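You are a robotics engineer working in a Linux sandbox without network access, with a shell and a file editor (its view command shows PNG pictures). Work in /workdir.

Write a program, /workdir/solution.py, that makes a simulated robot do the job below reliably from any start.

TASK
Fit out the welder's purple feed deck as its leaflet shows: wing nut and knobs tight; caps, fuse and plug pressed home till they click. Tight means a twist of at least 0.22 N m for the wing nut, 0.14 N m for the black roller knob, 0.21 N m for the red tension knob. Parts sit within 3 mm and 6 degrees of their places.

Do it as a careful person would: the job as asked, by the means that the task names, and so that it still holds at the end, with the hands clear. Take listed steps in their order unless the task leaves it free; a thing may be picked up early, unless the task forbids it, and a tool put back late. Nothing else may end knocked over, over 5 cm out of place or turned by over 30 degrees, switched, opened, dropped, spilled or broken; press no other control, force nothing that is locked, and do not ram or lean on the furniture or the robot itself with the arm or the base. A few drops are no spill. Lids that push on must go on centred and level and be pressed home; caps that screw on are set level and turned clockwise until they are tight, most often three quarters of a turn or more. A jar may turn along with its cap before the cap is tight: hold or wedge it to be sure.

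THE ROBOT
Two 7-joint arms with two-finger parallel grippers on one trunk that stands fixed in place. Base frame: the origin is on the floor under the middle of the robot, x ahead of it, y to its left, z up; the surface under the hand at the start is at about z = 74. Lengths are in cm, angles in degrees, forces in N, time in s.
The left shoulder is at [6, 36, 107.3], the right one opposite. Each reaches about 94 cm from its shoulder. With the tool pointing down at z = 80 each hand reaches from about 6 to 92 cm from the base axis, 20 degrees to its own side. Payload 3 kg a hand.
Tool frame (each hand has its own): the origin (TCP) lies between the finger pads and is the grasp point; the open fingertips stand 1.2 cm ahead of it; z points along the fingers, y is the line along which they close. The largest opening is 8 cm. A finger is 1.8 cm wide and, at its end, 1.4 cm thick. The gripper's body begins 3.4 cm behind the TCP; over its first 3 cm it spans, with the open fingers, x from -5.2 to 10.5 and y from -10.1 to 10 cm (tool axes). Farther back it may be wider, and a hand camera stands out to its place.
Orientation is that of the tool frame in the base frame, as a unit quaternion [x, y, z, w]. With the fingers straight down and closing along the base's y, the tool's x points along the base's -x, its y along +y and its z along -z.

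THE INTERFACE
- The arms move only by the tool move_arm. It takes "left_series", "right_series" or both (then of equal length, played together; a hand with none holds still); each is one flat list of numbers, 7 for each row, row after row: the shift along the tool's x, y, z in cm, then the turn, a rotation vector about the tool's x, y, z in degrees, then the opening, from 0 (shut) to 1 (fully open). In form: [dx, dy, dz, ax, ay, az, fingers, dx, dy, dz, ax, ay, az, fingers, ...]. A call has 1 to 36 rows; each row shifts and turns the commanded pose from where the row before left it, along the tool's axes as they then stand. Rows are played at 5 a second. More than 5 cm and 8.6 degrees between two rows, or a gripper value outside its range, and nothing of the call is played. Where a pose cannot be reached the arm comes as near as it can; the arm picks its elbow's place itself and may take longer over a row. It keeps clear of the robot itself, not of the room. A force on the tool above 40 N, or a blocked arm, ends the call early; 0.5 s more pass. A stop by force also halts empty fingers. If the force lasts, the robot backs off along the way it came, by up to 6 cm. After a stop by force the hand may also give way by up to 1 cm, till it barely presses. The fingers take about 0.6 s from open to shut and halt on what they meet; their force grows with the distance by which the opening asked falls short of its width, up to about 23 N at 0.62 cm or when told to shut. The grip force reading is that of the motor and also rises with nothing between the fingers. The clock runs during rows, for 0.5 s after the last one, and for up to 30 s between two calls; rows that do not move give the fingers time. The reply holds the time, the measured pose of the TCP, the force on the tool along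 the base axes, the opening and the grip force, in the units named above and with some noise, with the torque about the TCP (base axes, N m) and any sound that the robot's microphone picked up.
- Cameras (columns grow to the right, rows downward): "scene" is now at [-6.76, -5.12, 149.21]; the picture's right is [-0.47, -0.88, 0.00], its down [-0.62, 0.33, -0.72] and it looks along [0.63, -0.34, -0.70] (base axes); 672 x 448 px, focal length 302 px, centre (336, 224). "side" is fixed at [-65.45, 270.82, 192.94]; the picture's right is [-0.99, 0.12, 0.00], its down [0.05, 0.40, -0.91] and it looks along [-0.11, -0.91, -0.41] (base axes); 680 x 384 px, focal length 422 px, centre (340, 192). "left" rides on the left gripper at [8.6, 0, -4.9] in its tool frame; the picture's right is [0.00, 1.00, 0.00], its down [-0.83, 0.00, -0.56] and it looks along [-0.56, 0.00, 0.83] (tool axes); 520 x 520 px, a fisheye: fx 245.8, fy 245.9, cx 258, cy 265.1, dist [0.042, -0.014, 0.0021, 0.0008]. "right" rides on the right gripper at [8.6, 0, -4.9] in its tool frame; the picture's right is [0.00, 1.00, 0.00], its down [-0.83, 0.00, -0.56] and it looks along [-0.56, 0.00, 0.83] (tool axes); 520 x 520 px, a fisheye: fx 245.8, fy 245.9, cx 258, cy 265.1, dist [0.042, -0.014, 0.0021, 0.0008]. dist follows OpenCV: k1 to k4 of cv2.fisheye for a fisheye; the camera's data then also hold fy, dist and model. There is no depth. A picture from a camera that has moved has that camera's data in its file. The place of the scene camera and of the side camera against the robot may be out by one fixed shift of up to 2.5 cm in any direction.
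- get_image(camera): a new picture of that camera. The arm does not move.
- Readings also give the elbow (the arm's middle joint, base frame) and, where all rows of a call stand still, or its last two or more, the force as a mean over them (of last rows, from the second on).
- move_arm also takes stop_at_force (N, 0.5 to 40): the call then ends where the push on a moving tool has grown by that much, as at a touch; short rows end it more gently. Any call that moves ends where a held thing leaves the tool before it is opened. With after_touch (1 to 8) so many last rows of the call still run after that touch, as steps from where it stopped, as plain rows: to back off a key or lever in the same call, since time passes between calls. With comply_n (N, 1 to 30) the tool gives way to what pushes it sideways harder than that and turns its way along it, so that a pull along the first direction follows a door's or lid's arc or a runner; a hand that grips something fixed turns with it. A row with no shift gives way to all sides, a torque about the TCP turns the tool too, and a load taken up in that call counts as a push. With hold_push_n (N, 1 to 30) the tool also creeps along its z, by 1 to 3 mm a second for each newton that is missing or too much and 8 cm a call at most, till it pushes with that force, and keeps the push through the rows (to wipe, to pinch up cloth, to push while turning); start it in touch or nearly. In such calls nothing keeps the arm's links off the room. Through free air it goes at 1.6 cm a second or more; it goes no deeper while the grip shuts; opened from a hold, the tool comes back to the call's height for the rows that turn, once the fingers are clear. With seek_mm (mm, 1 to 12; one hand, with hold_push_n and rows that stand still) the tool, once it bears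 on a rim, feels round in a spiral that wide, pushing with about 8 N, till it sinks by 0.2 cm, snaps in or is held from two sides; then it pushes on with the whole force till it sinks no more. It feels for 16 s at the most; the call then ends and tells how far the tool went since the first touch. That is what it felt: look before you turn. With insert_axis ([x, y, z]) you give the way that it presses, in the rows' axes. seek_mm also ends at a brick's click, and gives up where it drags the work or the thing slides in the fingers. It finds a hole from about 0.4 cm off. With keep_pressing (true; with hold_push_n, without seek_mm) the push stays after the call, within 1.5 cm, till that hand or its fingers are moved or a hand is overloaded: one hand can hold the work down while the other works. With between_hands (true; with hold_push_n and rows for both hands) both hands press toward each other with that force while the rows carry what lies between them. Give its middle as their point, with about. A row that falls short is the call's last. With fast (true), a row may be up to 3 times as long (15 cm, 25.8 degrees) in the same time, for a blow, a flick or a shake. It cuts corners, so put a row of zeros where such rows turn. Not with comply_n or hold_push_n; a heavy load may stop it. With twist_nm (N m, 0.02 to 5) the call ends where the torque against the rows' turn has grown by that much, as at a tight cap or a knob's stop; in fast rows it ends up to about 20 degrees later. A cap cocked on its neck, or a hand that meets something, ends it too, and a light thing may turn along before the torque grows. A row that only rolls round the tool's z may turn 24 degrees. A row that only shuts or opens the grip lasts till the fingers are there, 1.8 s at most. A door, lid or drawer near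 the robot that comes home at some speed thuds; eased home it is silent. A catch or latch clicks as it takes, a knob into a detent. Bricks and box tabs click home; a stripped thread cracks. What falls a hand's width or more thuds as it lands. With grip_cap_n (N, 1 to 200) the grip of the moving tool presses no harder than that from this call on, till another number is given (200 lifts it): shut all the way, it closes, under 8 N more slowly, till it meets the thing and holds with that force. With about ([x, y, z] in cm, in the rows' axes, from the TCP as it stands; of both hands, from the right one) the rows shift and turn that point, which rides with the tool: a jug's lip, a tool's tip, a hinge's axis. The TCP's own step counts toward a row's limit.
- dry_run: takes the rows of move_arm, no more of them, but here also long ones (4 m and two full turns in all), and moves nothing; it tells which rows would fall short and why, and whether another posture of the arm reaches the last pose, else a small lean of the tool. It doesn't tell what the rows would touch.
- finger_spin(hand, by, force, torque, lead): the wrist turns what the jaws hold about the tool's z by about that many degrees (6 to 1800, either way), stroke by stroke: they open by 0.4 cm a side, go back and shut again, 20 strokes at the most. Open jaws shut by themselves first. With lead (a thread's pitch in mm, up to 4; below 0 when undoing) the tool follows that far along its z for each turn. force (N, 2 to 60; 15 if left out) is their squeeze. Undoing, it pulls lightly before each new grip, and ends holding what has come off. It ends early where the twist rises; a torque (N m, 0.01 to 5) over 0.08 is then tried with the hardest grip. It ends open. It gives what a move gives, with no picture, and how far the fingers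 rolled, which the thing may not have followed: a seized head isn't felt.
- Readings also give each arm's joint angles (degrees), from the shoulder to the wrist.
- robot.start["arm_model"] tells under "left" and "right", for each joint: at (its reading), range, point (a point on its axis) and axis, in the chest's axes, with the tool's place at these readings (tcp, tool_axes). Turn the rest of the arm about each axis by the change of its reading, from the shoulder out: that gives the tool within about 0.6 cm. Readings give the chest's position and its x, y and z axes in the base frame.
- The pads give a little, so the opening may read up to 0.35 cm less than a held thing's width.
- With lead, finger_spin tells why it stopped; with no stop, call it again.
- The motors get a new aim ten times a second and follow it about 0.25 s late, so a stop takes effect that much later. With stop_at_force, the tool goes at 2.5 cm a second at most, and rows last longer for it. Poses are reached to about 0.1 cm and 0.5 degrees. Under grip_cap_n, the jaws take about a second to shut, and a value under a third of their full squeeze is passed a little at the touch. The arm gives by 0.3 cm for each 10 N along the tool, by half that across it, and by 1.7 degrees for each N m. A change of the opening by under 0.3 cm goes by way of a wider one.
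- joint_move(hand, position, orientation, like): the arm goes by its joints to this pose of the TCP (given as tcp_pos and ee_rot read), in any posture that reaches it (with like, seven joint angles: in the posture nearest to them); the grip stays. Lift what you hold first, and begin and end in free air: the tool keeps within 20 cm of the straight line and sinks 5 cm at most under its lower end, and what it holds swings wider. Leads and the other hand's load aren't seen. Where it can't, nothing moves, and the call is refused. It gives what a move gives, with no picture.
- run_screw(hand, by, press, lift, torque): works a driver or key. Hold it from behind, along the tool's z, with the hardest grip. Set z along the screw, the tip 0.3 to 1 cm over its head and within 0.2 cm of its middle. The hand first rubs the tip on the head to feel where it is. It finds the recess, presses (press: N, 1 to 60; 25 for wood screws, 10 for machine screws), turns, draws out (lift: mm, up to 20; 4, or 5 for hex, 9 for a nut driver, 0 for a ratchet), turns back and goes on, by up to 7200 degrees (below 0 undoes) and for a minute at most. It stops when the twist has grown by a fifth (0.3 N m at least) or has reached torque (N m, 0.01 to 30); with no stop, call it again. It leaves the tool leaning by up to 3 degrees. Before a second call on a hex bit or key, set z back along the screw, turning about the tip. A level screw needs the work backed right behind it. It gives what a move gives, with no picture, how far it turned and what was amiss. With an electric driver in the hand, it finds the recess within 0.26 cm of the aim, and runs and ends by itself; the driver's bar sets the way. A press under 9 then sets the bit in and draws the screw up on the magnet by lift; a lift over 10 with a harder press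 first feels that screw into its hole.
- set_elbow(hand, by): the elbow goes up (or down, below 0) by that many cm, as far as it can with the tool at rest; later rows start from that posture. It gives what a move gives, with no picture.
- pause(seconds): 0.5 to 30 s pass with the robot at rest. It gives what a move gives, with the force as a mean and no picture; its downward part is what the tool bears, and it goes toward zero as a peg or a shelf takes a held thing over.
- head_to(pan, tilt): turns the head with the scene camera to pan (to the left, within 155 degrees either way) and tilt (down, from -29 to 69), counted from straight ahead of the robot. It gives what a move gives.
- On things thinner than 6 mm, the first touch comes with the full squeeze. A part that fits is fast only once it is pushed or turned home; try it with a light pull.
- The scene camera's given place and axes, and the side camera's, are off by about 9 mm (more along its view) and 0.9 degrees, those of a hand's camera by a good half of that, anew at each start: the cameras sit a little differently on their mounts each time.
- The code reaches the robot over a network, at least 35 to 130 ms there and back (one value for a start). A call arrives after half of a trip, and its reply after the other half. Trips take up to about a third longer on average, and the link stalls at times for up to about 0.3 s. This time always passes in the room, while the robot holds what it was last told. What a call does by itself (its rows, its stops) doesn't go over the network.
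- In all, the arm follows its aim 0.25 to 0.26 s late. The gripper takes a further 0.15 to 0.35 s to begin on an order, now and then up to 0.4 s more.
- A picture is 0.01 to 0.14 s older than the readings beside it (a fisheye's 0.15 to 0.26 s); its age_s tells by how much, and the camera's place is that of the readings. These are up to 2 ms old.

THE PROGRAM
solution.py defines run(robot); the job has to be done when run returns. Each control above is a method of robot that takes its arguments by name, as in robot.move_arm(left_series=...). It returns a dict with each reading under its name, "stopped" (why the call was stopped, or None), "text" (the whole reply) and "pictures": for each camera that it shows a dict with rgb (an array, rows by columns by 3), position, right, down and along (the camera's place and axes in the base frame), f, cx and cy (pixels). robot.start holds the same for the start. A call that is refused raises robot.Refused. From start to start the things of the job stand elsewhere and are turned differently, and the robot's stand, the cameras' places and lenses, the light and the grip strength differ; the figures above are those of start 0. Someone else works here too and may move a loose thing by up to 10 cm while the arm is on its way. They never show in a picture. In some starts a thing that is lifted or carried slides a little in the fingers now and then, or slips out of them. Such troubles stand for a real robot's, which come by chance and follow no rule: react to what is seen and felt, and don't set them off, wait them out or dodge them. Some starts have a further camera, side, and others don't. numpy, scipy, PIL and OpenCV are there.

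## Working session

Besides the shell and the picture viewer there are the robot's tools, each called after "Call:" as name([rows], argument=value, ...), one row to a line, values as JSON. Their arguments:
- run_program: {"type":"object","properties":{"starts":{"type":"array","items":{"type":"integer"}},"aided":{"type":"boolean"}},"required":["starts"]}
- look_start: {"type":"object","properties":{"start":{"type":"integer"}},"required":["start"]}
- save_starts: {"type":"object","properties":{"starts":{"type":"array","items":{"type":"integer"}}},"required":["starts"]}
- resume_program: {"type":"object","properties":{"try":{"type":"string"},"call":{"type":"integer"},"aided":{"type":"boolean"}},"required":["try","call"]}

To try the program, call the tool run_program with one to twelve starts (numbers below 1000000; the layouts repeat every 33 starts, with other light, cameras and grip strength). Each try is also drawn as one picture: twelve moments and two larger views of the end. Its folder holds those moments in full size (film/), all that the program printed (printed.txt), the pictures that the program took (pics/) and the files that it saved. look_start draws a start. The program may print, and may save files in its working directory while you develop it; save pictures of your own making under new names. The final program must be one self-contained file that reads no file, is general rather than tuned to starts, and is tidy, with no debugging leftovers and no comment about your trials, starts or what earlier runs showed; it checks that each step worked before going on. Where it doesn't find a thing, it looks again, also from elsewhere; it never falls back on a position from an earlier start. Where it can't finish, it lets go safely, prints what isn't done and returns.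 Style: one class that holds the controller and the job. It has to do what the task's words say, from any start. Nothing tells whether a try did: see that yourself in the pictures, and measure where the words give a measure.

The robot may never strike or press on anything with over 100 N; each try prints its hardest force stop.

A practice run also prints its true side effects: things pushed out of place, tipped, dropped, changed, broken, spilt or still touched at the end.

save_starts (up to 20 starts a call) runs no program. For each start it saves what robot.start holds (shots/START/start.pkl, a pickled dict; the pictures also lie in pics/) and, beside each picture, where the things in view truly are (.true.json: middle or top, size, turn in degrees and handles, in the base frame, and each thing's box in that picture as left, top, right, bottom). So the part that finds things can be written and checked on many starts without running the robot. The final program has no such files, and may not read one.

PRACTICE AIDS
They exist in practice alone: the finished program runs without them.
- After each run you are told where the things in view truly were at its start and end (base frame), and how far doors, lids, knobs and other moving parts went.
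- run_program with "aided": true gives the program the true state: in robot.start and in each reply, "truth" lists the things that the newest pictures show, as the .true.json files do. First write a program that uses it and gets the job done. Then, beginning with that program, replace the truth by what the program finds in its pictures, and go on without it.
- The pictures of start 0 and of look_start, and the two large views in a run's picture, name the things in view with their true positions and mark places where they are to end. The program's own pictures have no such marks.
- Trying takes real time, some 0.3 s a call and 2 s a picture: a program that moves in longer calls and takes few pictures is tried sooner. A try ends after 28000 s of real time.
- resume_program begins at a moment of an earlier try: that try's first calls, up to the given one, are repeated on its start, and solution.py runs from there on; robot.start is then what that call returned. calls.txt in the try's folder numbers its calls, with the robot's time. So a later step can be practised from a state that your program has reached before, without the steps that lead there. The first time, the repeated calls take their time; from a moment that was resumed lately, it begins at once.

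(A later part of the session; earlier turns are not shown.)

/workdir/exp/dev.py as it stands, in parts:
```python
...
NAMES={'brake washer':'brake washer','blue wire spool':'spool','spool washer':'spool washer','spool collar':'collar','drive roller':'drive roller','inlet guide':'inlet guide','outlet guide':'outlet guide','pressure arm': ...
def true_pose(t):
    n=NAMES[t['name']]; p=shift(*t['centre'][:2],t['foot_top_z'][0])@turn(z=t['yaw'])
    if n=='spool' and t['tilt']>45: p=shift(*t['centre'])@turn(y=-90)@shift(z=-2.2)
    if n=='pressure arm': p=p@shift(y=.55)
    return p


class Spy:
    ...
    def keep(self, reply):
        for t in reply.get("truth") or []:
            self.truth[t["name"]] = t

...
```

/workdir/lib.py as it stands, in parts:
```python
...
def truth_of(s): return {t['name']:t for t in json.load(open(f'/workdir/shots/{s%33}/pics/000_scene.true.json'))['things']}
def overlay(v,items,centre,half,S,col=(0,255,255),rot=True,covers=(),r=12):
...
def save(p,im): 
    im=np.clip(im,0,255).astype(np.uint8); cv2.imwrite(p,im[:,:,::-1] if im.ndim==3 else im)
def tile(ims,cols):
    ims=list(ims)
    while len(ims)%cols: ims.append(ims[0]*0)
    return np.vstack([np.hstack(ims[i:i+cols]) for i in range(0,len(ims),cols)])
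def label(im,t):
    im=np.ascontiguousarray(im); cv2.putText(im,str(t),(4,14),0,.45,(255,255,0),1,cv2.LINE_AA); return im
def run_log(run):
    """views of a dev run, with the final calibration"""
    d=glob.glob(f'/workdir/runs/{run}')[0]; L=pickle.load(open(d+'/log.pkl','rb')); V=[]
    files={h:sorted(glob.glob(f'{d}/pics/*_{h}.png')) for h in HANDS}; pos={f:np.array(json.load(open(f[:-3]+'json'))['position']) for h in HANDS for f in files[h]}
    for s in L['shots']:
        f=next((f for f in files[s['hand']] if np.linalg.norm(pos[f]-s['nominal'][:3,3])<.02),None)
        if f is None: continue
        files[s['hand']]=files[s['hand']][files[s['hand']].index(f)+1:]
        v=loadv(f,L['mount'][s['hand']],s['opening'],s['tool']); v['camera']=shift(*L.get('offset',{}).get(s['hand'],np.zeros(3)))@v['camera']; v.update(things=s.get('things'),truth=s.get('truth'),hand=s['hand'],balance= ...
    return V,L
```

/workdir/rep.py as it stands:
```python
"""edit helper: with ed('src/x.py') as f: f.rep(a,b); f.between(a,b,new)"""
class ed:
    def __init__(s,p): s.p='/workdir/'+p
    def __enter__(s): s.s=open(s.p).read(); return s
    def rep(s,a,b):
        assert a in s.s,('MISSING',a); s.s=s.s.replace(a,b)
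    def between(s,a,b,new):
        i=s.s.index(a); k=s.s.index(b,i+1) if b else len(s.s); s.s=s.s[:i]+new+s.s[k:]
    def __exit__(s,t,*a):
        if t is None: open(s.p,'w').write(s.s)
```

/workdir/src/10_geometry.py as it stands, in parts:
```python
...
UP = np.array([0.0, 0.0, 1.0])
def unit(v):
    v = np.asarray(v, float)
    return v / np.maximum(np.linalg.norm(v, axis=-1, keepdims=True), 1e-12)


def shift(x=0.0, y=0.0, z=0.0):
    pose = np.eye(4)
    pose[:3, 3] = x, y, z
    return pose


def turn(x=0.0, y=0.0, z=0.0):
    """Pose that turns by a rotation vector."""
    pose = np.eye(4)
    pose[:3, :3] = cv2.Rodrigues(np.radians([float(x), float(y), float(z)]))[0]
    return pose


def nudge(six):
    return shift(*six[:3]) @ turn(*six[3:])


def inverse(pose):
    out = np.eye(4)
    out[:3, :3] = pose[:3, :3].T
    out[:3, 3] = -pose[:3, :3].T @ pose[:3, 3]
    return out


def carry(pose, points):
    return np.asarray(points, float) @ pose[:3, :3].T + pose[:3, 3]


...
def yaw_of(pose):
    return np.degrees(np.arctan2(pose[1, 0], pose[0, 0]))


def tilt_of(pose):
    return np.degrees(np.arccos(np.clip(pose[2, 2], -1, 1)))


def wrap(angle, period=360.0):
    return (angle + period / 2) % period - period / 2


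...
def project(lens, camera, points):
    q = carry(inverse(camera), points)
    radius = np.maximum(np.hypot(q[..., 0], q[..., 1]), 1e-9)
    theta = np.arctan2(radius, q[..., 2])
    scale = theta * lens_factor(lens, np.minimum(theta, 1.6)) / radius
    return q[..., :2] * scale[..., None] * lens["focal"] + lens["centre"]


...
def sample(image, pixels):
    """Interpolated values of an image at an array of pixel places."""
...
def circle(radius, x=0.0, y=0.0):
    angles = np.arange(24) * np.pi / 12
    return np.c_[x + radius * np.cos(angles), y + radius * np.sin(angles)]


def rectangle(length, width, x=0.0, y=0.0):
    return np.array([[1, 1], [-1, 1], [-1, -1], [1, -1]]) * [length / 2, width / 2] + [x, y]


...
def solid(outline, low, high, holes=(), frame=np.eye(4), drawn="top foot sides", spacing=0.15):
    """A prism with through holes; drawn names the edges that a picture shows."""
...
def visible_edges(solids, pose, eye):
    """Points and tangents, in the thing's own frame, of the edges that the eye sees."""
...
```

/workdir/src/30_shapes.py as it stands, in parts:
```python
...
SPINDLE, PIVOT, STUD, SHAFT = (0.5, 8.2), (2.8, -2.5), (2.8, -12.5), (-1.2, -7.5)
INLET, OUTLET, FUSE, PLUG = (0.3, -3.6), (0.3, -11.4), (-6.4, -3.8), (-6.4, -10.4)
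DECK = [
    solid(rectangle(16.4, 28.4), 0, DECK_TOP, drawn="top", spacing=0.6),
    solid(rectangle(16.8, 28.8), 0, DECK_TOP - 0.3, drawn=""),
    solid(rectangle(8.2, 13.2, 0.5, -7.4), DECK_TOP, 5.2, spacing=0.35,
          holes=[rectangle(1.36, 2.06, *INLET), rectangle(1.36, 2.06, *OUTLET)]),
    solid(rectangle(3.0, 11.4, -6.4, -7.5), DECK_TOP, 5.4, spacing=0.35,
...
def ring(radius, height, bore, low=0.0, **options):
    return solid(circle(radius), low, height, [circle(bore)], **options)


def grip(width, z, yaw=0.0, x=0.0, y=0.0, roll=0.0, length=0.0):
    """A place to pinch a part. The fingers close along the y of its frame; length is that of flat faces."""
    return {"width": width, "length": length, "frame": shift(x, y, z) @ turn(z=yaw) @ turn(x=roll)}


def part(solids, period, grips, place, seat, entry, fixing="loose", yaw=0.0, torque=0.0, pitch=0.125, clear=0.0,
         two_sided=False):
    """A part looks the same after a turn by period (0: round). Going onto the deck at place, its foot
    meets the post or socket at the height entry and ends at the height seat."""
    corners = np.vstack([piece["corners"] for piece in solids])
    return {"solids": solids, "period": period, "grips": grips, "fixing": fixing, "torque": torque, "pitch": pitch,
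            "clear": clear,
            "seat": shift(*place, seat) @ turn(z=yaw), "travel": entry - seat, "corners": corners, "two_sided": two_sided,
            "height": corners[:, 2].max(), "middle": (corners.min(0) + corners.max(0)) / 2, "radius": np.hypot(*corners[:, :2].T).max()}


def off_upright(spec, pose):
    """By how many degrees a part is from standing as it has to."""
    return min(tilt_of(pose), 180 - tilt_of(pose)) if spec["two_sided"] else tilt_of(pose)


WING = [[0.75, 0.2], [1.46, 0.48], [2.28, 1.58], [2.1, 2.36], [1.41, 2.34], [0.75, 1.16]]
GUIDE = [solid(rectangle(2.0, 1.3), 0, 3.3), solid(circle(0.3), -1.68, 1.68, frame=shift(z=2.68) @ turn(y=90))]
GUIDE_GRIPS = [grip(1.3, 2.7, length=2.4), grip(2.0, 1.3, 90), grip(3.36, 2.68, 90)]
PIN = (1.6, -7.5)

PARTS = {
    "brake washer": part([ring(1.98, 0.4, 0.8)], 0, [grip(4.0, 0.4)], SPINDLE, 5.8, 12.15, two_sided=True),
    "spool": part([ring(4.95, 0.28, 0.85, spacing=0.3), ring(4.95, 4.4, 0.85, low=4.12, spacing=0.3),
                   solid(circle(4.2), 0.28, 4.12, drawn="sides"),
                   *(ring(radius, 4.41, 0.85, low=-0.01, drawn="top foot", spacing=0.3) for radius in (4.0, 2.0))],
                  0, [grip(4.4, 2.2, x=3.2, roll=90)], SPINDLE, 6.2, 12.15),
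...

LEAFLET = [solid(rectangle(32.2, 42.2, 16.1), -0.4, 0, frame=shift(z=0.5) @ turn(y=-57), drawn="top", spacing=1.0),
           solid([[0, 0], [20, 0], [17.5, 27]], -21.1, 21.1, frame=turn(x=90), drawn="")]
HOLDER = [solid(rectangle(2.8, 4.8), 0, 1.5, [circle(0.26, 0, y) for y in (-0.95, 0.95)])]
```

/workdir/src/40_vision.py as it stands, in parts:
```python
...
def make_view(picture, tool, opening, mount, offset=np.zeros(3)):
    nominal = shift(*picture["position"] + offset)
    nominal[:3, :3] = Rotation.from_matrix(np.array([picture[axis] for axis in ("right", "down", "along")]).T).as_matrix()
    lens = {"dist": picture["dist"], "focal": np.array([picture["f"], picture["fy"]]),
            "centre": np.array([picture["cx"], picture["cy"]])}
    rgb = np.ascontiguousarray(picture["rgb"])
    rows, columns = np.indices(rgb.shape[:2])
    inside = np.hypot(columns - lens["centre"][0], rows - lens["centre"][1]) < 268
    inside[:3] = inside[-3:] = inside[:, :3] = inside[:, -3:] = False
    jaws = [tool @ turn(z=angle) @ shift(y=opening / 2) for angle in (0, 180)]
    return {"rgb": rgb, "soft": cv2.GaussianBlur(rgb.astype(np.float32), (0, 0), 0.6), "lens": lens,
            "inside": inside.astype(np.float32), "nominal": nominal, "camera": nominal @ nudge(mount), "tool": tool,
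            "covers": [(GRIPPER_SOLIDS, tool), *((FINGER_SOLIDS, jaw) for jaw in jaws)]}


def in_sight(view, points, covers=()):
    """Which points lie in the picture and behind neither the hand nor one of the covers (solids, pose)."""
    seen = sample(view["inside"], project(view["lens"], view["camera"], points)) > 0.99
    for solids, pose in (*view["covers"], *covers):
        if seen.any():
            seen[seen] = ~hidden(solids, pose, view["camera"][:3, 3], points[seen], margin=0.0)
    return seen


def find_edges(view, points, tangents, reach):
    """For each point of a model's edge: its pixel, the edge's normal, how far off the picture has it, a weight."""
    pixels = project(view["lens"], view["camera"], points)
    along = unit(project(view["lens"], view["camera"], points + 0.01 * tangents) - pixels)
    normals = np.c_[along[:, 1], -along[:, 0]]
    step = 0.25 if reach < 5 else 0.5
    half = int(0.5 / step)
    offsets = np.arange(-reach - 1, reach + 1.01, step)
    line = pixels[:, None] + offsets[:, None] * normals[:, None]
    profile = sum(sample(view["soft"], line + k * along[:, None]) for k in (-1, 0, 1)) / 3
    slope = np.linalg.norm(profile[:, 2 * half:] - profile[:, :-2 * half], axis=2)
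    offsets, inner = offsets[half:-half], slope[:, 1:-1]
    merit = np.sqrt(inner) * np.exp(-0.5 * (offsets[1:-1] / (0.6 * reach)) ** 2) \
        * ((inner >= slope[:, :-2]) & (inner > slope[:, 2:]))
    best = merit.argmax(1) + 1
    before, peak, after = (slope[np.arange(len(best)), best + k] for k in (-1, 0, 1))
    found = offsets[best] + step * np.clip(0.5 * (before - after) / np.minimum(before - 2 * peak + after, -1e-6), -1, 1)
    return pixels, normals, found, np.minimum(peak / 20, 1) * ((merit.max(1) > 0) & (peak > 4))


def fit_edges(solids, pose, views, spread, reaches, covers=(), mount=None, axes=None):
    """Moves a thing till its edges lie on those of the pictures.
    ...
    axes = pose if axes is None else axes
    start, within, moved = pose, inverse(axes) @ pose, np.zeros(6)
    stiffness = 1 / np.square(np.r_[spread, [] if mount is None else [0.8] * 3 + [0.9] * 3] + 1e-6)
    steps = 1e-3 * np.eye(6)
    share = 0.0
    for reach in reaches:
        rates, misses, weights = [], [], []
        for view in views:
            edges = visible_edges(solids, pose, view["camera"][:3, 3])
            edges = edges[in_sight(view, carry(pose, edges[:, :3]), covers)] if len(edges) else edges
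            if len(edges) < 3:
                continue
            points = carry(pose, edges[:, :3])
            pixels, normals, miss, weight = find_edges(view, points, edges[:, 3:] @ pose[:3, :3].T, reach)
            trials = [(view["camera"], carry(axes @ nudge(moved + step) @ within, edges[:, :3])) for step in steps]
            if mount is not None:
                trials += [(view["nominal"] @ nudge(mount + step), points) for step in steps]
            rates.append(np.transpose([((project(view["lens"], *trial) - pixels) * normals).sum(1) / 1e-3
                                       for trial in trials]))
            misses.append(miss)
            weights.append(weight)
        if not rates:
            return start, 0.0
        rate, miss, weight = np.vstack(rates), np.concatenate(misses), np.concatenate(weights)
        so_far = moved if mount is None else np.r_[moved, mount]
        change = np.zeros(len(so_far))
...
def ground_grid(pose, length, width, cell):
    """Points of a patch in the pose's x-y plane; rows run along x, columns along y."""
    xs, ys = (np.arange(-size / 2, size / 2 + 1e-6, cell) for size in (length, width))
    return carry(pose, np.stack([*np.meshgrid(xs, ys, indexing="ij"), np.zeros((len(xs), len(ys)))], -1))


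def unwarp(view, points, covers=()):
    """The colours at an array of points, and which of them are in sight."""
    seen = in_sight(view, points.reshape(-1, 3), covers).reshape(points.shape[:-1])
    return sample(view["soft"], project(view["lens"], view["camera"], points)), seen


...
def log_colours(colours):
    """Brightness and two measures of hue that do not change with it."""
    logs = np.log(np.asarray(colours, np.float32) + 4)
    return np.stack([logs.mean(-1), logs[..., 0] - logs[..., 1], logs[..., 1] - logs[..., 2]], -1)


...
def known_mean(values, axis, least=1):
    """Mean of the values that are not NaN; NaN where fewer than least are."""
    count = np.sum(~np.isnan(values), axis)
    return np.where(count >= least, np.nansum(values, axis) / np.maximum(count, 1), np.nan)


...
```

```bash
cd /workdir && mkdir -p data && cat > keep.sh <<'E'
#!/bin/bash
# keep.sh run... : copy logs and hand pictures out of runs/ before they are cleaned
cd /workdir; for r in "$@"; do for d in runs/$r; do b=$(basename $d); mkdir -p data/$b/pics; cp $d/log.pkl $d/log.txt $d/ck_surveyed.pkl data/$b/ 2>/dev/null; cp $d/pics/*_left.* $d/pics/*_right.* data/$b/pics/ 2>/dev/null; done; done
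E
chmod +x keep.sh && ./keep.sh '027*' && du -sh data && python3 - <<'E'
from rep import ed
with ed('lib.py') as f:
    f.rep("d=glob.glob(f'/workdir/runs/{run}')[0]","d=(glob.glob(f'/workdir/data/{run}')+glob.glob(f'/workdir/runs/{run}'))[0]")
    f.s+='''exec(open('/workdir/exp/dev.py').read().split("\\n\\n\\n",1)[1].split("class Spy")[0])
def survey_of(run):
    V,L=run_log(run); S=[v for v in V if v['held'] is None and 'spool' not in v['things']]
    truth={NAMES[k]:t for k,t in truth_of(int(run.split('start')[1])).items() if k in NAMES}
    return S,S[-1]['things']['deck'],[(LEAFLET,p) for n,p in L['things'].items() if 'leaflet' in n],truth,V
'''
E
cat > t32.py <<'E'
from lib import *
ims=[]
for run in sys.argv[1:]:
    V,deck,leaf,T,_=survey_of(run)
    for n in list(PARTS):
        c=np.array(T[n]['centre'],float)
        vs=[v for v in V if in_sight(v,c[None]+[0,0,.5],[(DECK,deck)]+leaf)[0]]
        v=min(vs,key=lambda v:np.linalg.norm(v['camera'][:3,3]-c)); d=np.linalg.norm(v['camera'][:3,3]-c)
        ims.append(label(overlay(v,[],c,23,2),f'{len(vs)} {d:.0f}'))
save('v/a.png',tile(ims,16))
E
python3 t32.py 027_start5 027_start14 027_start15 027_start16 027_start17 027_start19
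```

```text
152M	data
```

View /workdir/v/a.png

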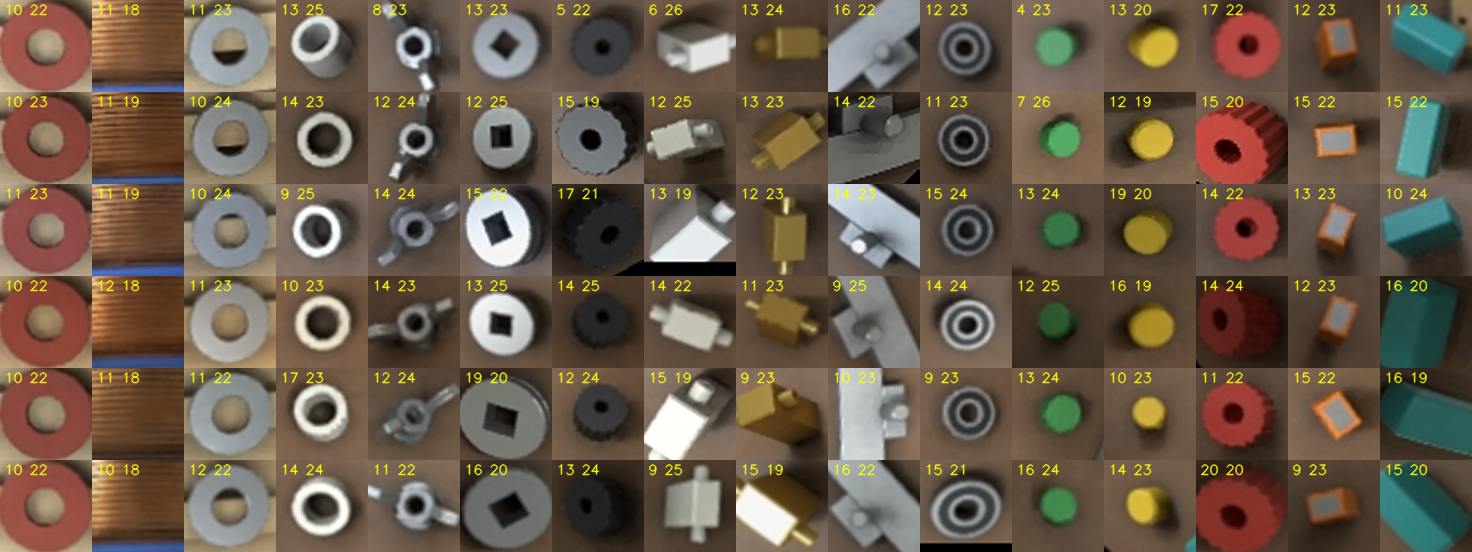

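```bash
cd /workdir && cat > t33.py <<'E'
from lib import *
R={}
for run in sys.argv[1:]:
    V,deck,leaf,T,_=survey_of(run)
    for n in list(PARTS)+['table','holder']:
        if n=='table': P=ground_grid(deck@shift(-17,-8),14,44,2.).reshape(-1,3)
        else:
            s=(HOLDER if n=='holder' else PARTS[n]['solids'])[0]; pose=deck@shift(-7.45,-31) if n=='holder' else true_pose(T[n])
            P=carry(pose,s['middle']+.82*(s['corners']-s['middle']))
        C=[]
        for v in V:
            if np.linalg.norm(v['camera'][:3,3]-P.mean(0))>34: continue
            c,seen=unwarp(v,P,[(DECK,deck)]+leaf); 
            if not seen.any(): continue
            l=log_colours(c[seen]); l[:,1:]-=v['balance'][0]; C.append(l)
        C=np.vstack(C); R.setdefault(n,[]).append(np.r_[np.median(C,0),np.percentile(C[:,1:],75,0)-np.percentile(C[:,1:],25,0)])
np.set_printoptions(precision=2)
for n,r in R.items():
    r=np.array(r); print(f'{n:14}',np.median(r,0),'lo',r.min(0)[:3],'hi',r.max(0)[:3])
E
python3 t33.py 027_start5 027_start14 027_start15 027_start16 027_start17 027_start19
```

```text
brake washer   [4.52 0.63 0.08 0.11 0.02] lo [4.42 0.61 0.07] hi [4.62 0.63 0.08]
spool          [ 4.16  0.06 -0.09  0.38  0.5 ] lo [ 4.06  0.05 -0.17] hi [ 4.26  0.07 -0.06]
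spool washer   [ 4.99 -0.01 -0.05  0.03  0.03] lo [ 4.91 -0.02 -0.06] hi [ 5.15  0.   -0.04]
collar         [5.19 0.01 0.01 0.02 0.03] lo [ 5.1  0.  -0. ] hi [5.26 0.02 0.01]
wing nut       [ 4.49  0.01 -0.04  0.05  0.05] lo [ 4.3  -0.   -0.05] hi [ 4.56  0.02 -0.02]
drive roller   [ 4.79  0.   -0.01  0.03  0.03] lo [ 4.56 -0.   -0.05] hi [ 5.03  0.02 -0.01]
black knob     [ 3.84  0.02 -0.02  0.07  0.06] lo [ 3.67 -0.   -0.05] hi [ 4.18  0.03 -0.01]
inlet guide    [4.93 0.04 0.03 0.04 0.03] lo [4.49 0.02 0.03] hi [5.02 0.05 0.06]
outlet guide   [4.09 0.29 0.63 0.1  0.19] lo [4.   0.27 0.58] hi [4.21 0.3  0.7 ]
pressure arm   [ 4.65 -0.   -0.01  0.03  0.04] lo [ 4.56 -0.01 -0.05] hi [5.11 0.01 0.01]
idler bearing  [ 4.42  0.01 -0.02  0.04  0.04] lo [ 4.18  0.   -0.03] hi [4.6  0.02 0.  ]
green cap      [ 4.42 -0.51  0.47  0.16  0.06] lo [ 4.08 -0.53  0.43] hi [ 4.58 -0.45  0.5 ]
yellow cap     [4.59 0.18 0.94 0.03 0.22] lo [4.55 0.18 0.89] hi [4.77 0.18 0.96]
red knob       [4.19 0.97 0.11 0.14 0.08] lo [3.86 0.94 0.1 ] hi [4.31 1.   0.13]
fuse           [4.2  0.52 0.62 0.14 0.32] lo [3.96 0.5  0.55] hi [4.36 0.53 0.66]
plug           [ 4.29 -0.67  0.    0.25  0.04] lo [ 4.08 -0.7  -0.01] hi [ 4.44 -0.63  0.01]
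table          [4.61 0.21 0.15 0.05 0.06] lo [4.49 0.21 0.15] hi [4.64 0.22 0.16]
holder         [4.68 0.19 0.29 0.03 0.04] lo [4.56 0.18 0.28] hi [4.83 0.2  0.3 ]
```

```bash
cd /workdir && python3 - <<'E'
from rep import ed
with ed('src/30_shapes.py') as f:
    f.between('def part(','def off_upright','''def part(solids, hue, period, grips, place, seat, entry, fixing="loose", yaw=0.0, torque=0.0, pitch=0.125, clear=0.0,
         two_sided=False):
    """A part looks the same after a turn by period (0: round); hue is that of its first solid. Going onto
    the deck at place, its foot meets the post or socket at the height entry and ends at the height seat."""
    corners = np.vstack([piece["corners"] for piece in solids])
    return {"solids": solids, "hue": np.array(hue, np.float32), "period": period, "grips": grips, "fixing": fixing,
            "torque": torque, "pitch": pitch, "clear": clear, "two_sided": two_sided,
            "seat": shift(*place, seat) @ turn(z=yaw), "travel": entry - seat, "corners": corners,
            "height": corners[:, 2].max(), "middle": (corners.min(0) + corners.max(0)) / 2,
            "radius": np.hypot(*corners[:, :2].T).max()}


''')
    f.between('PARTS = {','LEAFLET = ','''GREY = (0.01, -0.01)

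# In the order of the leaflet.
PARTS = {
    "brake washer": part([ring(1.98, 0.4, 0.8)], (0.63, 0.08), 0, [grip(4.0, 0.4)], SPINDLE, 5.8, 12.15, two_sided=True),
    "spool": part([solid(circle(4.2), 0.28, 4.12, drawn="sides"),
                   ring(4.95, 0.28, 0.85, spacing=0.3), ring(4.95, 4.4, 0.85, low=4.12, spacing=0.3),
                   *(ring(radius, 4.41, 0.85, low=-0.01, drawn="top foot", spacing=0.3) for radius in (4.0, 2.0))],
                  (0.45, 0.42), 0, [grip(4.4, 2.2, x=3.2, roll=90)], SPINDLE, 6.2, 12.15),
    "spool washer": part([ring(1.78, 0.38, 0.8)], GREY, 0, [grip(3.6, 0.4)], SPINDLE, 10.6, 12.15, two_sided=True),
    "collar": part([ring(1.2, 1.36, 0.8)], GREY, 0, [grip(2.4, 0.85)], SPINDLE, 11.0, 12.15, two_sided=True),
    "wing nut": part([ring(0.83, 1.14, 0.44, low=0.27, drawn="top sides"), solid(circle(1.08), 0, 0.27, drawn="top"),
                      *(solid(WING, -0.24, 0.24, frame=turn(z=angle) @ turn(x=90)) for angle in (0, 180))],
                     GREY, 180, [grip(1.66, 1.27), grip(4.5, 1.7, 90)], SPINDLE, 12.4, 13.15, "screw", torque=0.22, clear=5.6),
    "drive roller": part([solid(circle(1.5), 0, 1.18, [rectangle(1.07, 1.07)])], GREY, 90,
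                         [grip(3.0, 0.85, yaw) for yaw in range(0, 90, 15)], SHAFT, 6.0, 7.05, two_sided=True),
    "black knob": part([ring(1.27, 1.8, 0.32, low=0.55), solid(circle(0.7), 0, 0.55, drawn="")], GREY, 0,
                       [grip(2.6, 1.15)], SHAFT, 7.2, 7.8, "screw", torque=0.14, pitch=0.1),
    "inlet guide": part(GUIDE, (0.03, 0.03), 180, GUIDE_GRIPS, INLET, 4.0, 5.2, yaw=90),
    "outlet guide": part(GUIDE, (0.29, 0.63), 180, GUIDE_GRIPS, OUTLET, 4.0, 5.2, yaw=90),
    "pressure arm": part([solid(rectangle(12.2, 2.0), 0, 1.0, [circle(0.54, -5.0), circle(0.44, 5.0)], spacing=0.25),
                          solid(rectangle(2.38, 1.12, 0, -1.54), 0, 1.0),
                          solid(circle(0.4, 0, -1.2), 1.0, 2.65, drawn="top sides")], GREY, 360,
                         [grip(0.8, 1.85, 90, y=-1.2), grip(3.1, 0.8, y=-0.55, length=2.0),
                          *(grip(2.0, 0.8, x=x, length=2.0) for x in (-3.0, 3.0))], (2.8, -7.5), 5.2, 7.0, yaw=-90),
    "idler bearing": part([ring(1.2, 0.79, 0.43), ring(0.99, 0.8, 0.64, low=0.78, drawn="top")], GREY, 0,
                          [grip(2.4, 0.8)], PIN, 6.2, 7.9, two_sided=True),
    "green cap": part([solid(circle(0.85), 0, 1.28)], (-0.5, 0.47), 0, [grip(1.7, 0.95)], PIVOT, 6.25, 7.0, "click"),
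    "yellow cap": part([solid(circle(0.7), 0, 1.28)], (0.18, 0.93), 0, [grip(1.4, 0.95)], PIN, 7.05, 7.9, "click"),
    "red knob": part([ring(1.37, 2.6, 0.43, low=0.5), solid(circle(0.8), 0, 0.5, drawn="")], (0.97, 0.11), 0,
                     [grip(2.8, 2.0)], STUD, 6.2, 6.9, "screw", torque=0.21),
    "fuse": part([solid(rectangle(1.6, 1.2), 0, 2.7), solid(rectangle(1.2, 0.8), 2.7, 2.71, drawn="top")], (0.52, 0.62), 180,
                 [grip(1.2, 2.2, length=1.6), grip(1.6, 2.2, 90, length=1.2)], FUSE, 4.0, 5.4, "click", yaw=90),
    "plug": part([solid(rectangle(3.16, 1.33), 1.3, 3.54),
                  *(solid(circle(0.17, x), 0, 1.3, drawn="foot sides") for x in (-0.95, 0.95))], (-0.67, 0.0), 180,
                 [grip(1.4, 2.6, length=3.2), grip(3.2, 2.6, 90)], PLUG, 4.25, 5.55, "click", yaw=90)}

''')
with ed('src/40_vision.py') as f:
    f.between('    rgb = np.ascontiguousarray','    jaws =','''    rgb = np.ascontiguousarray(picture["rgb"])
''')
    f.rep('''"lens": lens,
            "inside": inside.astype(np.float32), "nominal"''','''"lens": lens,
            "nominal"''')
    f.rep('''    seen = sample(view["inside"], project(view["lens"], view["camera"], points)) > 0.99
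''','''    pixels = project(view["lens"], view["camera"], points)
    seen = ((pixels > 3) & (pixels < len(view["rgb"]) - 4)).all(1) & (np.hypot(*(pixels - view["lens"]["centre"]).T) < 267)
''')
    f.rep('''def find_edges(view, points, tangents, reach):
    """For each point of a model's edge: its pixel, the edge's normal, how far off the picture has it, a weight."""
    pixels = project(view["lens"], view["camera"], points)
    along = unit(project(view["lens"], view["camera"], points + 0.01 * tangents) - pixels)
    normals''','''def drawn_edges(view, solids, pose, covers):
    """The points, in the thing's frame, of its edges that are in sight; their pixels and directions in the picture."""
    edges = visible_edges(solids, pose, view["camera"][:3, 3])
    edges = edges[in_sight(view, carry(pose, edges[:, :3]), covers)]
    pixels, ahead = (project(view["lens"], view["camera"], carry(pose, edges[:, :3] + step * edges[:, 3:])) for step in (0, 0.01))
    return edges[:, :3], pixels, unit(ahead - pixels)


def find_edges(view, pixels, along, reach):
    """For each pixel of a model's edge: the edge's normal, how far off the picture has it, and a weight."""
    normals''')
    f.rep("    return pixels, normals, found,","    return normals, found,")
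    f.between('''            edges = visible_edges(solids, pose, view["camera"][:3, 3])
            edges = edges[in_sight(view, carry(pose, edges[:, :3]), covers)] if''','            rates.append','''            points, pixels, along = drawn_edges(view, solids, pose, covers)
            if len(points) < 3:
                continue
            normals, miss, weight = find_edges(view, pixels, along, reach)
            trials = [(view["camera"], carry(axes @ nudge(moved + step) @ within, points)) for step in steps]
            if mount is not None:
                trials += [(view["nominal"] @ nudge(mount + step), carry(pose, points)) for step in steps]
''')
open('src/45_finding.py','w').write('''

# ---- Finding things: by the spots where the pictures differ from the plain surface that should be there. ----

CELL = 0.25


def make_chart(views, centre, length, width, floors, covers):
    """Lays the pictures out on the table and on the floors (solid, pose) that stand on it."""
    points = ground_grid(centre, length, width, CELL)
    surfaces = np.zeros(points.shape[:2], int)
    for number, (piece, pose) in enumerate(floors, 1):
        normals, offsets = piece["planes"]
        on = (carry(inverse(pose), points) @ normals[:-2].T < offsets[:-2]).all(-1)
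        points[on, 2], surfaces[on] = pose[2, 3] + piece["high"], number
    layers = []
    for view in views:
        colours, seen = unwarp(view, points + 0.04 * UP, covers)
        toward = view["camera"][:3, 3] - points
        seen &= toward[..., 2] > 0.4 * np.linalg.norm(toward, axis=-1)
        logs = log_colours(colours)
        layers.append({"view": view, "odd": oddness(logs, seen, surfaces), "hue": logs[..., 1:] - view["balance"][0]})
    return {"points": points, "corner": centre @ shift(-length / 2, -width / 2), "layers": layers}


def oddness(logs, seen, surfaces):
    """How unlike its surroundings on the same surface each spot is, from 0 to 1; NaN out of sight."""
    rest = np.zeros_like(logs)
    for surface in np.unique(surfaces[seen]):
        on = seen & (surfaces == surface)
        rest[on] = logs[on] - np.median(logs[on], 0)
    rest[..., 0] -= (cv2.medianBlur(np.clip(128 + 100 * rest[..., 0], 0, 255).astype(np.uint8), 41) - np.float32(128)) / 100
    light = np.maximum(rest[..., 0] / 0.5, -rest[..., 0] / 1.3)
    odd = np.sqrt(light ** 2 + (rest[..., 1] ** 2 + rest[..., 2] ** 2) / 0.2 ** 2)
    return np.where(seen, np.clip(1.6 * odd - 0.6, 0, 1), np.nan).astype(np.float32)


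def likeness(hues, hue):
    return np.exp(-0.5 * np.sum((hues - hue) ** 2, -1) / (0.08 + 0.18 * np.linalg.norm(hue)) ** 2)


def chart_slice(chart, height, hue=None):
    """For each picture, how odd (and of that hue) it is at that height over each spot of the chart."""
    slices = []
    for layer in chart["layers"]:
        x, y, z = carry(inverse(chart["corner"]), layer["view"]["camera"][:3, 3])
        scale = z / max(z - height, 1.0)
        image = layer["odd"] if hue is None else layer["odd"] * likeness(layer["hue"], hue).astype(np.float32)
        slices.append(cv2.warpAffine(image, np.array([[scale, 0, y / CELL * (1 - scale)], [0, scale, x / CELL * (1 - scale)]]),
                                     image.shape[::-1], flags=cv2.WARP_INVERSE_MAP, borderValue=np.nan))
    return np.array(slices)


def footprint(solids, pose):
    """A filter that tells how much more of something there is under the thing than round it."""
    half = int(max(np.abs(carry(pose, piece["corners"])[:, :2]).max() for piece in solids) / CELL) + 5
    inside = np.zeros((2 * half + 1, 2 * half + 1), np.uint8)
    for piece in solids:
        corners = np.round(16 * (carry(pose, piece["corners"])[:, 1::-1] / CELL + half)).astype(np.int32)
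        cv2.fillConvexPoly(inside, cv2.convexHull(corners), 1, shift=4)
    away = ndimage.distance_transform_edt(inside == 0)
    around = (away > 1.5) & (away < 4.5)
    return (inside / inside.sum() - 0.6 * around / around.sum()).astype(np.float32)


def likely_places(chart, spec, rest, count):
    """Yields, for each spot where the part may lie in that resting pose, the poses that it may have there."""
    seen = np.nan_to_num(known_mean(chart_slice(chart, carry(rest, spec["middle"])[2], spec["hue"]), 0, least=2))
    period = spec["period"] if tilt_of(rest) % 179 < 1 else 360
    poses = [turn(z=yaw) @ rest for yaw in np.arange(0, period or 1, 10 if spec["radius"] > 4 else 15)]
    maps = np.array([cv2.filter2D(seen.astype(np.float32), -1, footprint(spec["solids"], pose)) for pose in poses])
    best = maps.max(0)
    peaks = np.argwhere((best == ndimage.maximum_filter(best, 9)) & (best > 0.1))
    for row, column in sorted(peaks, key=lambda peak: -best[tuple(peak)])[:count]:
        place = shift(*chart["points"][row, column]) @ turn(z=yaw_of(chart["corner"]))
        yield [place @ pose for pose, score in zip(poses, maps[:, row, column]) if score > 0.7 * best[row, column]]


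def grain(view):
    """The strength and direction of the picture's edges, as products of its slopes."""
    if "grain" not in view:
        dx, dy = (cv2.Sobel(np.sqrt(view["soft"]), -1, *order, scale=0.125) for order in ((1, 0), (0, 1)))
        view["grain"] = cv2.GaussianBlur(np.dstack([(dx * dx).sum(2), (dx * dy).sum(2), (dy * dy).sum(2)]), (0, 0), 0.5)
    return view["grain"]


def edge_scores(solids, pose, offsets, views, covers):
    """For each offset of the thing, how well its edges run along those of the pictures; 1 at best."""
    total, count = np.zeros(len(offsets)), 10
    for view in views:
        _, pixels, along = drawn_edges(view, solids, pose, covers)
        if len(pixels):
            middle = carry(pose, solids[0]["middle"])
            moves = np.subtract(*(project(view["lens"], view["camera"], point) for point in (middle + offsets, middle)))
            xx, xy, yy = np.moveaxis(sample(grain(view), pixels + moves[:, None]), -1, 0)
            lengthwise = xx * along[:, 0] ** 2 + 2 * xy * along[:, 0] * along[:, 1] + yy * along[:, 1] ** 2
            lengthwise, across = np.sqrt(np.abs([lengthwise, xx + yy - lengthwise]))
            total += ((across - lengthwise) / (across + lengthwise + 0.3)).sum(1)
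            count += len(pixels)
    return total / count


def hue_share(spec, pose, views, covers):
    """How much of the part's place in the pictures has its hue."""
    piece = spec["solids"][0]
    points = carry(pose, piece["middle"] + 0.8 * (piece["corners"] - piece["middle"]))
    found = [np.zeros(1)]
    for view in views:
        colours, seen = unwarp(view, points, covers)
        found.append(likeness(log_colours(colours[seen])[:, 1:] - view["balance"][0], spec["hue"]))
    return np.concatenate(found).mean()


def nearest_views(views, point, covers, count=5):
    return sorted((view for view in views if in_sight(view, point[None], covers)[0]),
                  key=lambda view: np.linalg.norm(view["camera"][:3, 3] - point))[:count]


def locate(solids, poses, reach, views, covers):
    """The pose, within reach of one of those given, in which a resting thing fits the pictures best;
    the share of its edges that match, and how strong they are."""
    offsets = ground_grid(np.eye(4), 2 * reach, 2 * reach, 0.2).reshape(-1, 3)
    scores = np.array([edge_scores(solids, pose, offsets, views, covers) for pose in poses])
    index, place = np.unravel_index(scores.argmax(), scores.shape)
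    pose = shift(*offsets[place]) @ poses[index]
    pose, share = fit_edges(solids, pose, views, [0.3, 0.3, 0, 0, 0, 8 * (len(poses) > 1)], (4, 3, 2, 1.5), covers,
                            axes=shift(*carry(pose, solids[0]["middle"])))
    return pose, share, edge_scores(solids, pose, np.zeros((1, 3)), views, covers)[0]


def sightings(chart, name, rests, covers, count):
    """Poses that the part may have on the chart, each with its merit."""
    spec, found = PARTS[name], []
    for rest in rests:
        for poses in likely_places(chart, spec, rest, count):
            views = nearest_views([layer["view"] for layer in chart["layers"]], carry(poses[0], spec["middle"]), covers)
            pose, share, strength = locate(spec["solids"], poses, 0.8, views, covers)
            found.append({"name": name, "pose": pose, "middle": carry(pose, spec["middle"]),
                          "parts": (share, strength, hue_share(spec, pose, views, covers))})
    return found
''')
E
cat > t34.py <<'E'
from lib import *
np.set_printoptions(precision=2)
for run in sys.argv[1:]:
    V,deck,leaf,T,_=survey_of(run); t=time.time()
    cov=[(DECK,deck)]+leaf
    ch=make_chart(V,deck@shift(2,5),80,94,[(DECK[k],deck) for k in (0,2,3)],cov); print(run,'chart',time.time()-t)
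    for n in list(PARTS)[3:]:
        t=time.time()
        F=sightings(ch,n,[shift(*-PARTS[n]['middle'][:2])],cov,8 if abs(PARTS[n]['hue']).max()<.1 else 3); c=np.array(T[n]['centre'])
        ok=[i for i,f in enumerate(F) if np.linalg.norm((f['middle']-c)[:2])<.5]
        oth=sorted([f for i,f in enumerate(F) if i not in ok],key=lambda f:-np.prod(f['parts']))[:1]
        print(f'{n:14} {time.time()-t:.1f}',[(i,np.array(F[i]['parts']),np.round(np.linalg.norm((F[i]['middle']-c)[:2]),2),round(wrap(yaw_of(F[i]['pose'])-T[n]['yaw'],PARTS[n]['period'] or 1))) for i in ok[:1]].__repr__().replace('array','').replace('np.float64',''),'| next',*[(np.array(f['parts']),min(T,key=lambda k:np.linalg.norm(T[k]['centre']-f['middle']))).__repr__().replace('array','') for f in oth])
E
python3 t34.py 027_start5 027_start14
```

```text
027_start5 chart 5.11961817741394
collar         1.6 [(3, ([0.9 , 0.66, 0.89]), (0.02), 0)] | next (([0.55, 0.37, 0.69]), 'idler bearing')
wing nut       3.8 [] | next (([0.35, 0.18, 0.85]), 'collar')
drive roller   1.3 [(0, ([0.86, 0.63, 0.76]), (0.06), 2)] | next (([0.41, 0.36, 0.59]), 'collar')
black knob     0.7 [(6, ([0.83, 0.44, 0.73]), (0.06), 0)] | next (([0.34, 0.46, 0.89]), 'collar')
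inlet guide    2.1 [] | next (([0.3 , 0.12, 0.66]), 'collar')
outlet guide   1.4 [(0, ([0.82, 0.31, 0.77]), (0.06), 1)] | next (([0.19, 0.1 , 0.23]), 'yellow cap')
pressure arm   2.7 [(0, ([0.72, 0.53, 0.86]), (0.07), 0)] | next (([0.28, 0.22, 0.88]), 'black knob')
idler bearing  0.8 [(0, ([0.81, 0.46, 0.81]), (0.08), 0)] | next (([0.42, 0.45, 0.84]), 'collar')
green cap      0.2 [(0, ([0.57, 0.41, 0.79]), (0.07), 0)] | next
yellow cap     0.4 [(0, ([0.64, 0.46, 0.86]), (0.09), 0)] | next (([0.4 , 0.17, 0.52]), 'outlet guide')
red knob       0.4 [(1, ([0.87, 0.5 , 0.82]), (0.07), 0)] | next (([0.27, 0.06, 0.57]), 'spool')
fuse           0.8 [(1, ([0.69, 0.36, 0.58]), (0.04), 3)] | next (([0.47, 0.19, 0.49]), 'outlet guide')
plug           0.4 [(0, ([0.82, 0.41, 0.77]), (0.04), -1)] | next
027_start14 chart 3.7529144287109375
collar         1.2 [(7, ([0.94, 0.66, 0.79]), (0.05), 0)] | next (([0.4 , 0.33, 0.92]), 'drive roller')
wing nut       4.3 [] | next (([0.37, 0.17, 0.68]), 'collar')
drive roller   1.6 [(0, ([0.9 , 0.55, 0.86]), (0.03), 1)] | next (([0.39, 0.18, 0.7 ]), 'pressure arm')
black knob     1.2 [] | next (([0.43, 0.42, 0.72]), 'collar')
inlet guide    2.2 [(2, ([0.81, 0.44, 0.92]), (0.05), 0)] | next (([0.32, 0.15, 0.69]), 'collar')
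outlet guide   1.3 [(0, ([0.82, 0.33, 0.72]), (0.09), -1)] | next (([0.26, 0.09, 0.21]), 'yellow cap')
pressure arm   3.9 [(0, ([0.81, 0.53, 0.84]), (0.04), 1)] | next (([0.41, 0.26, 0.8 ]), 'idler bearing')
idler bearing  1.7 [(1, ([0.91, 0.47, 0.75]), (0.08), 0)] | next (([0.38, 0.28, 0.9 ]), 'drive roller')
green cap      0.4 [(0, ([0.8 , 0.47, 0.68]), (0.04), 0)] | next
yellow cap     0.6 [(0, ([0.76, 0.5 , 0.78]), (0.06), 0)] | next (([0.47, 0.09, 0.53]), 'outlet guide')
red knob       0.3 [(2, ([0.88, 0.49, 0.77]), (0.09), 0)] | next (([0.29, 0.05, 0.69]), 'wing nut')
fuse           0.7 [(1, ([0.73, 0.39, 0.44]), (0.08), 1)] | next (([0.48, 0.19, 0.4 ]), 'outlet guide')
plug           0.6 [(0, ([0.76, 0.43, 0.75]), (0.08), 0)] | next (([0.25, 0.12, 0.24]), 'plug')
```

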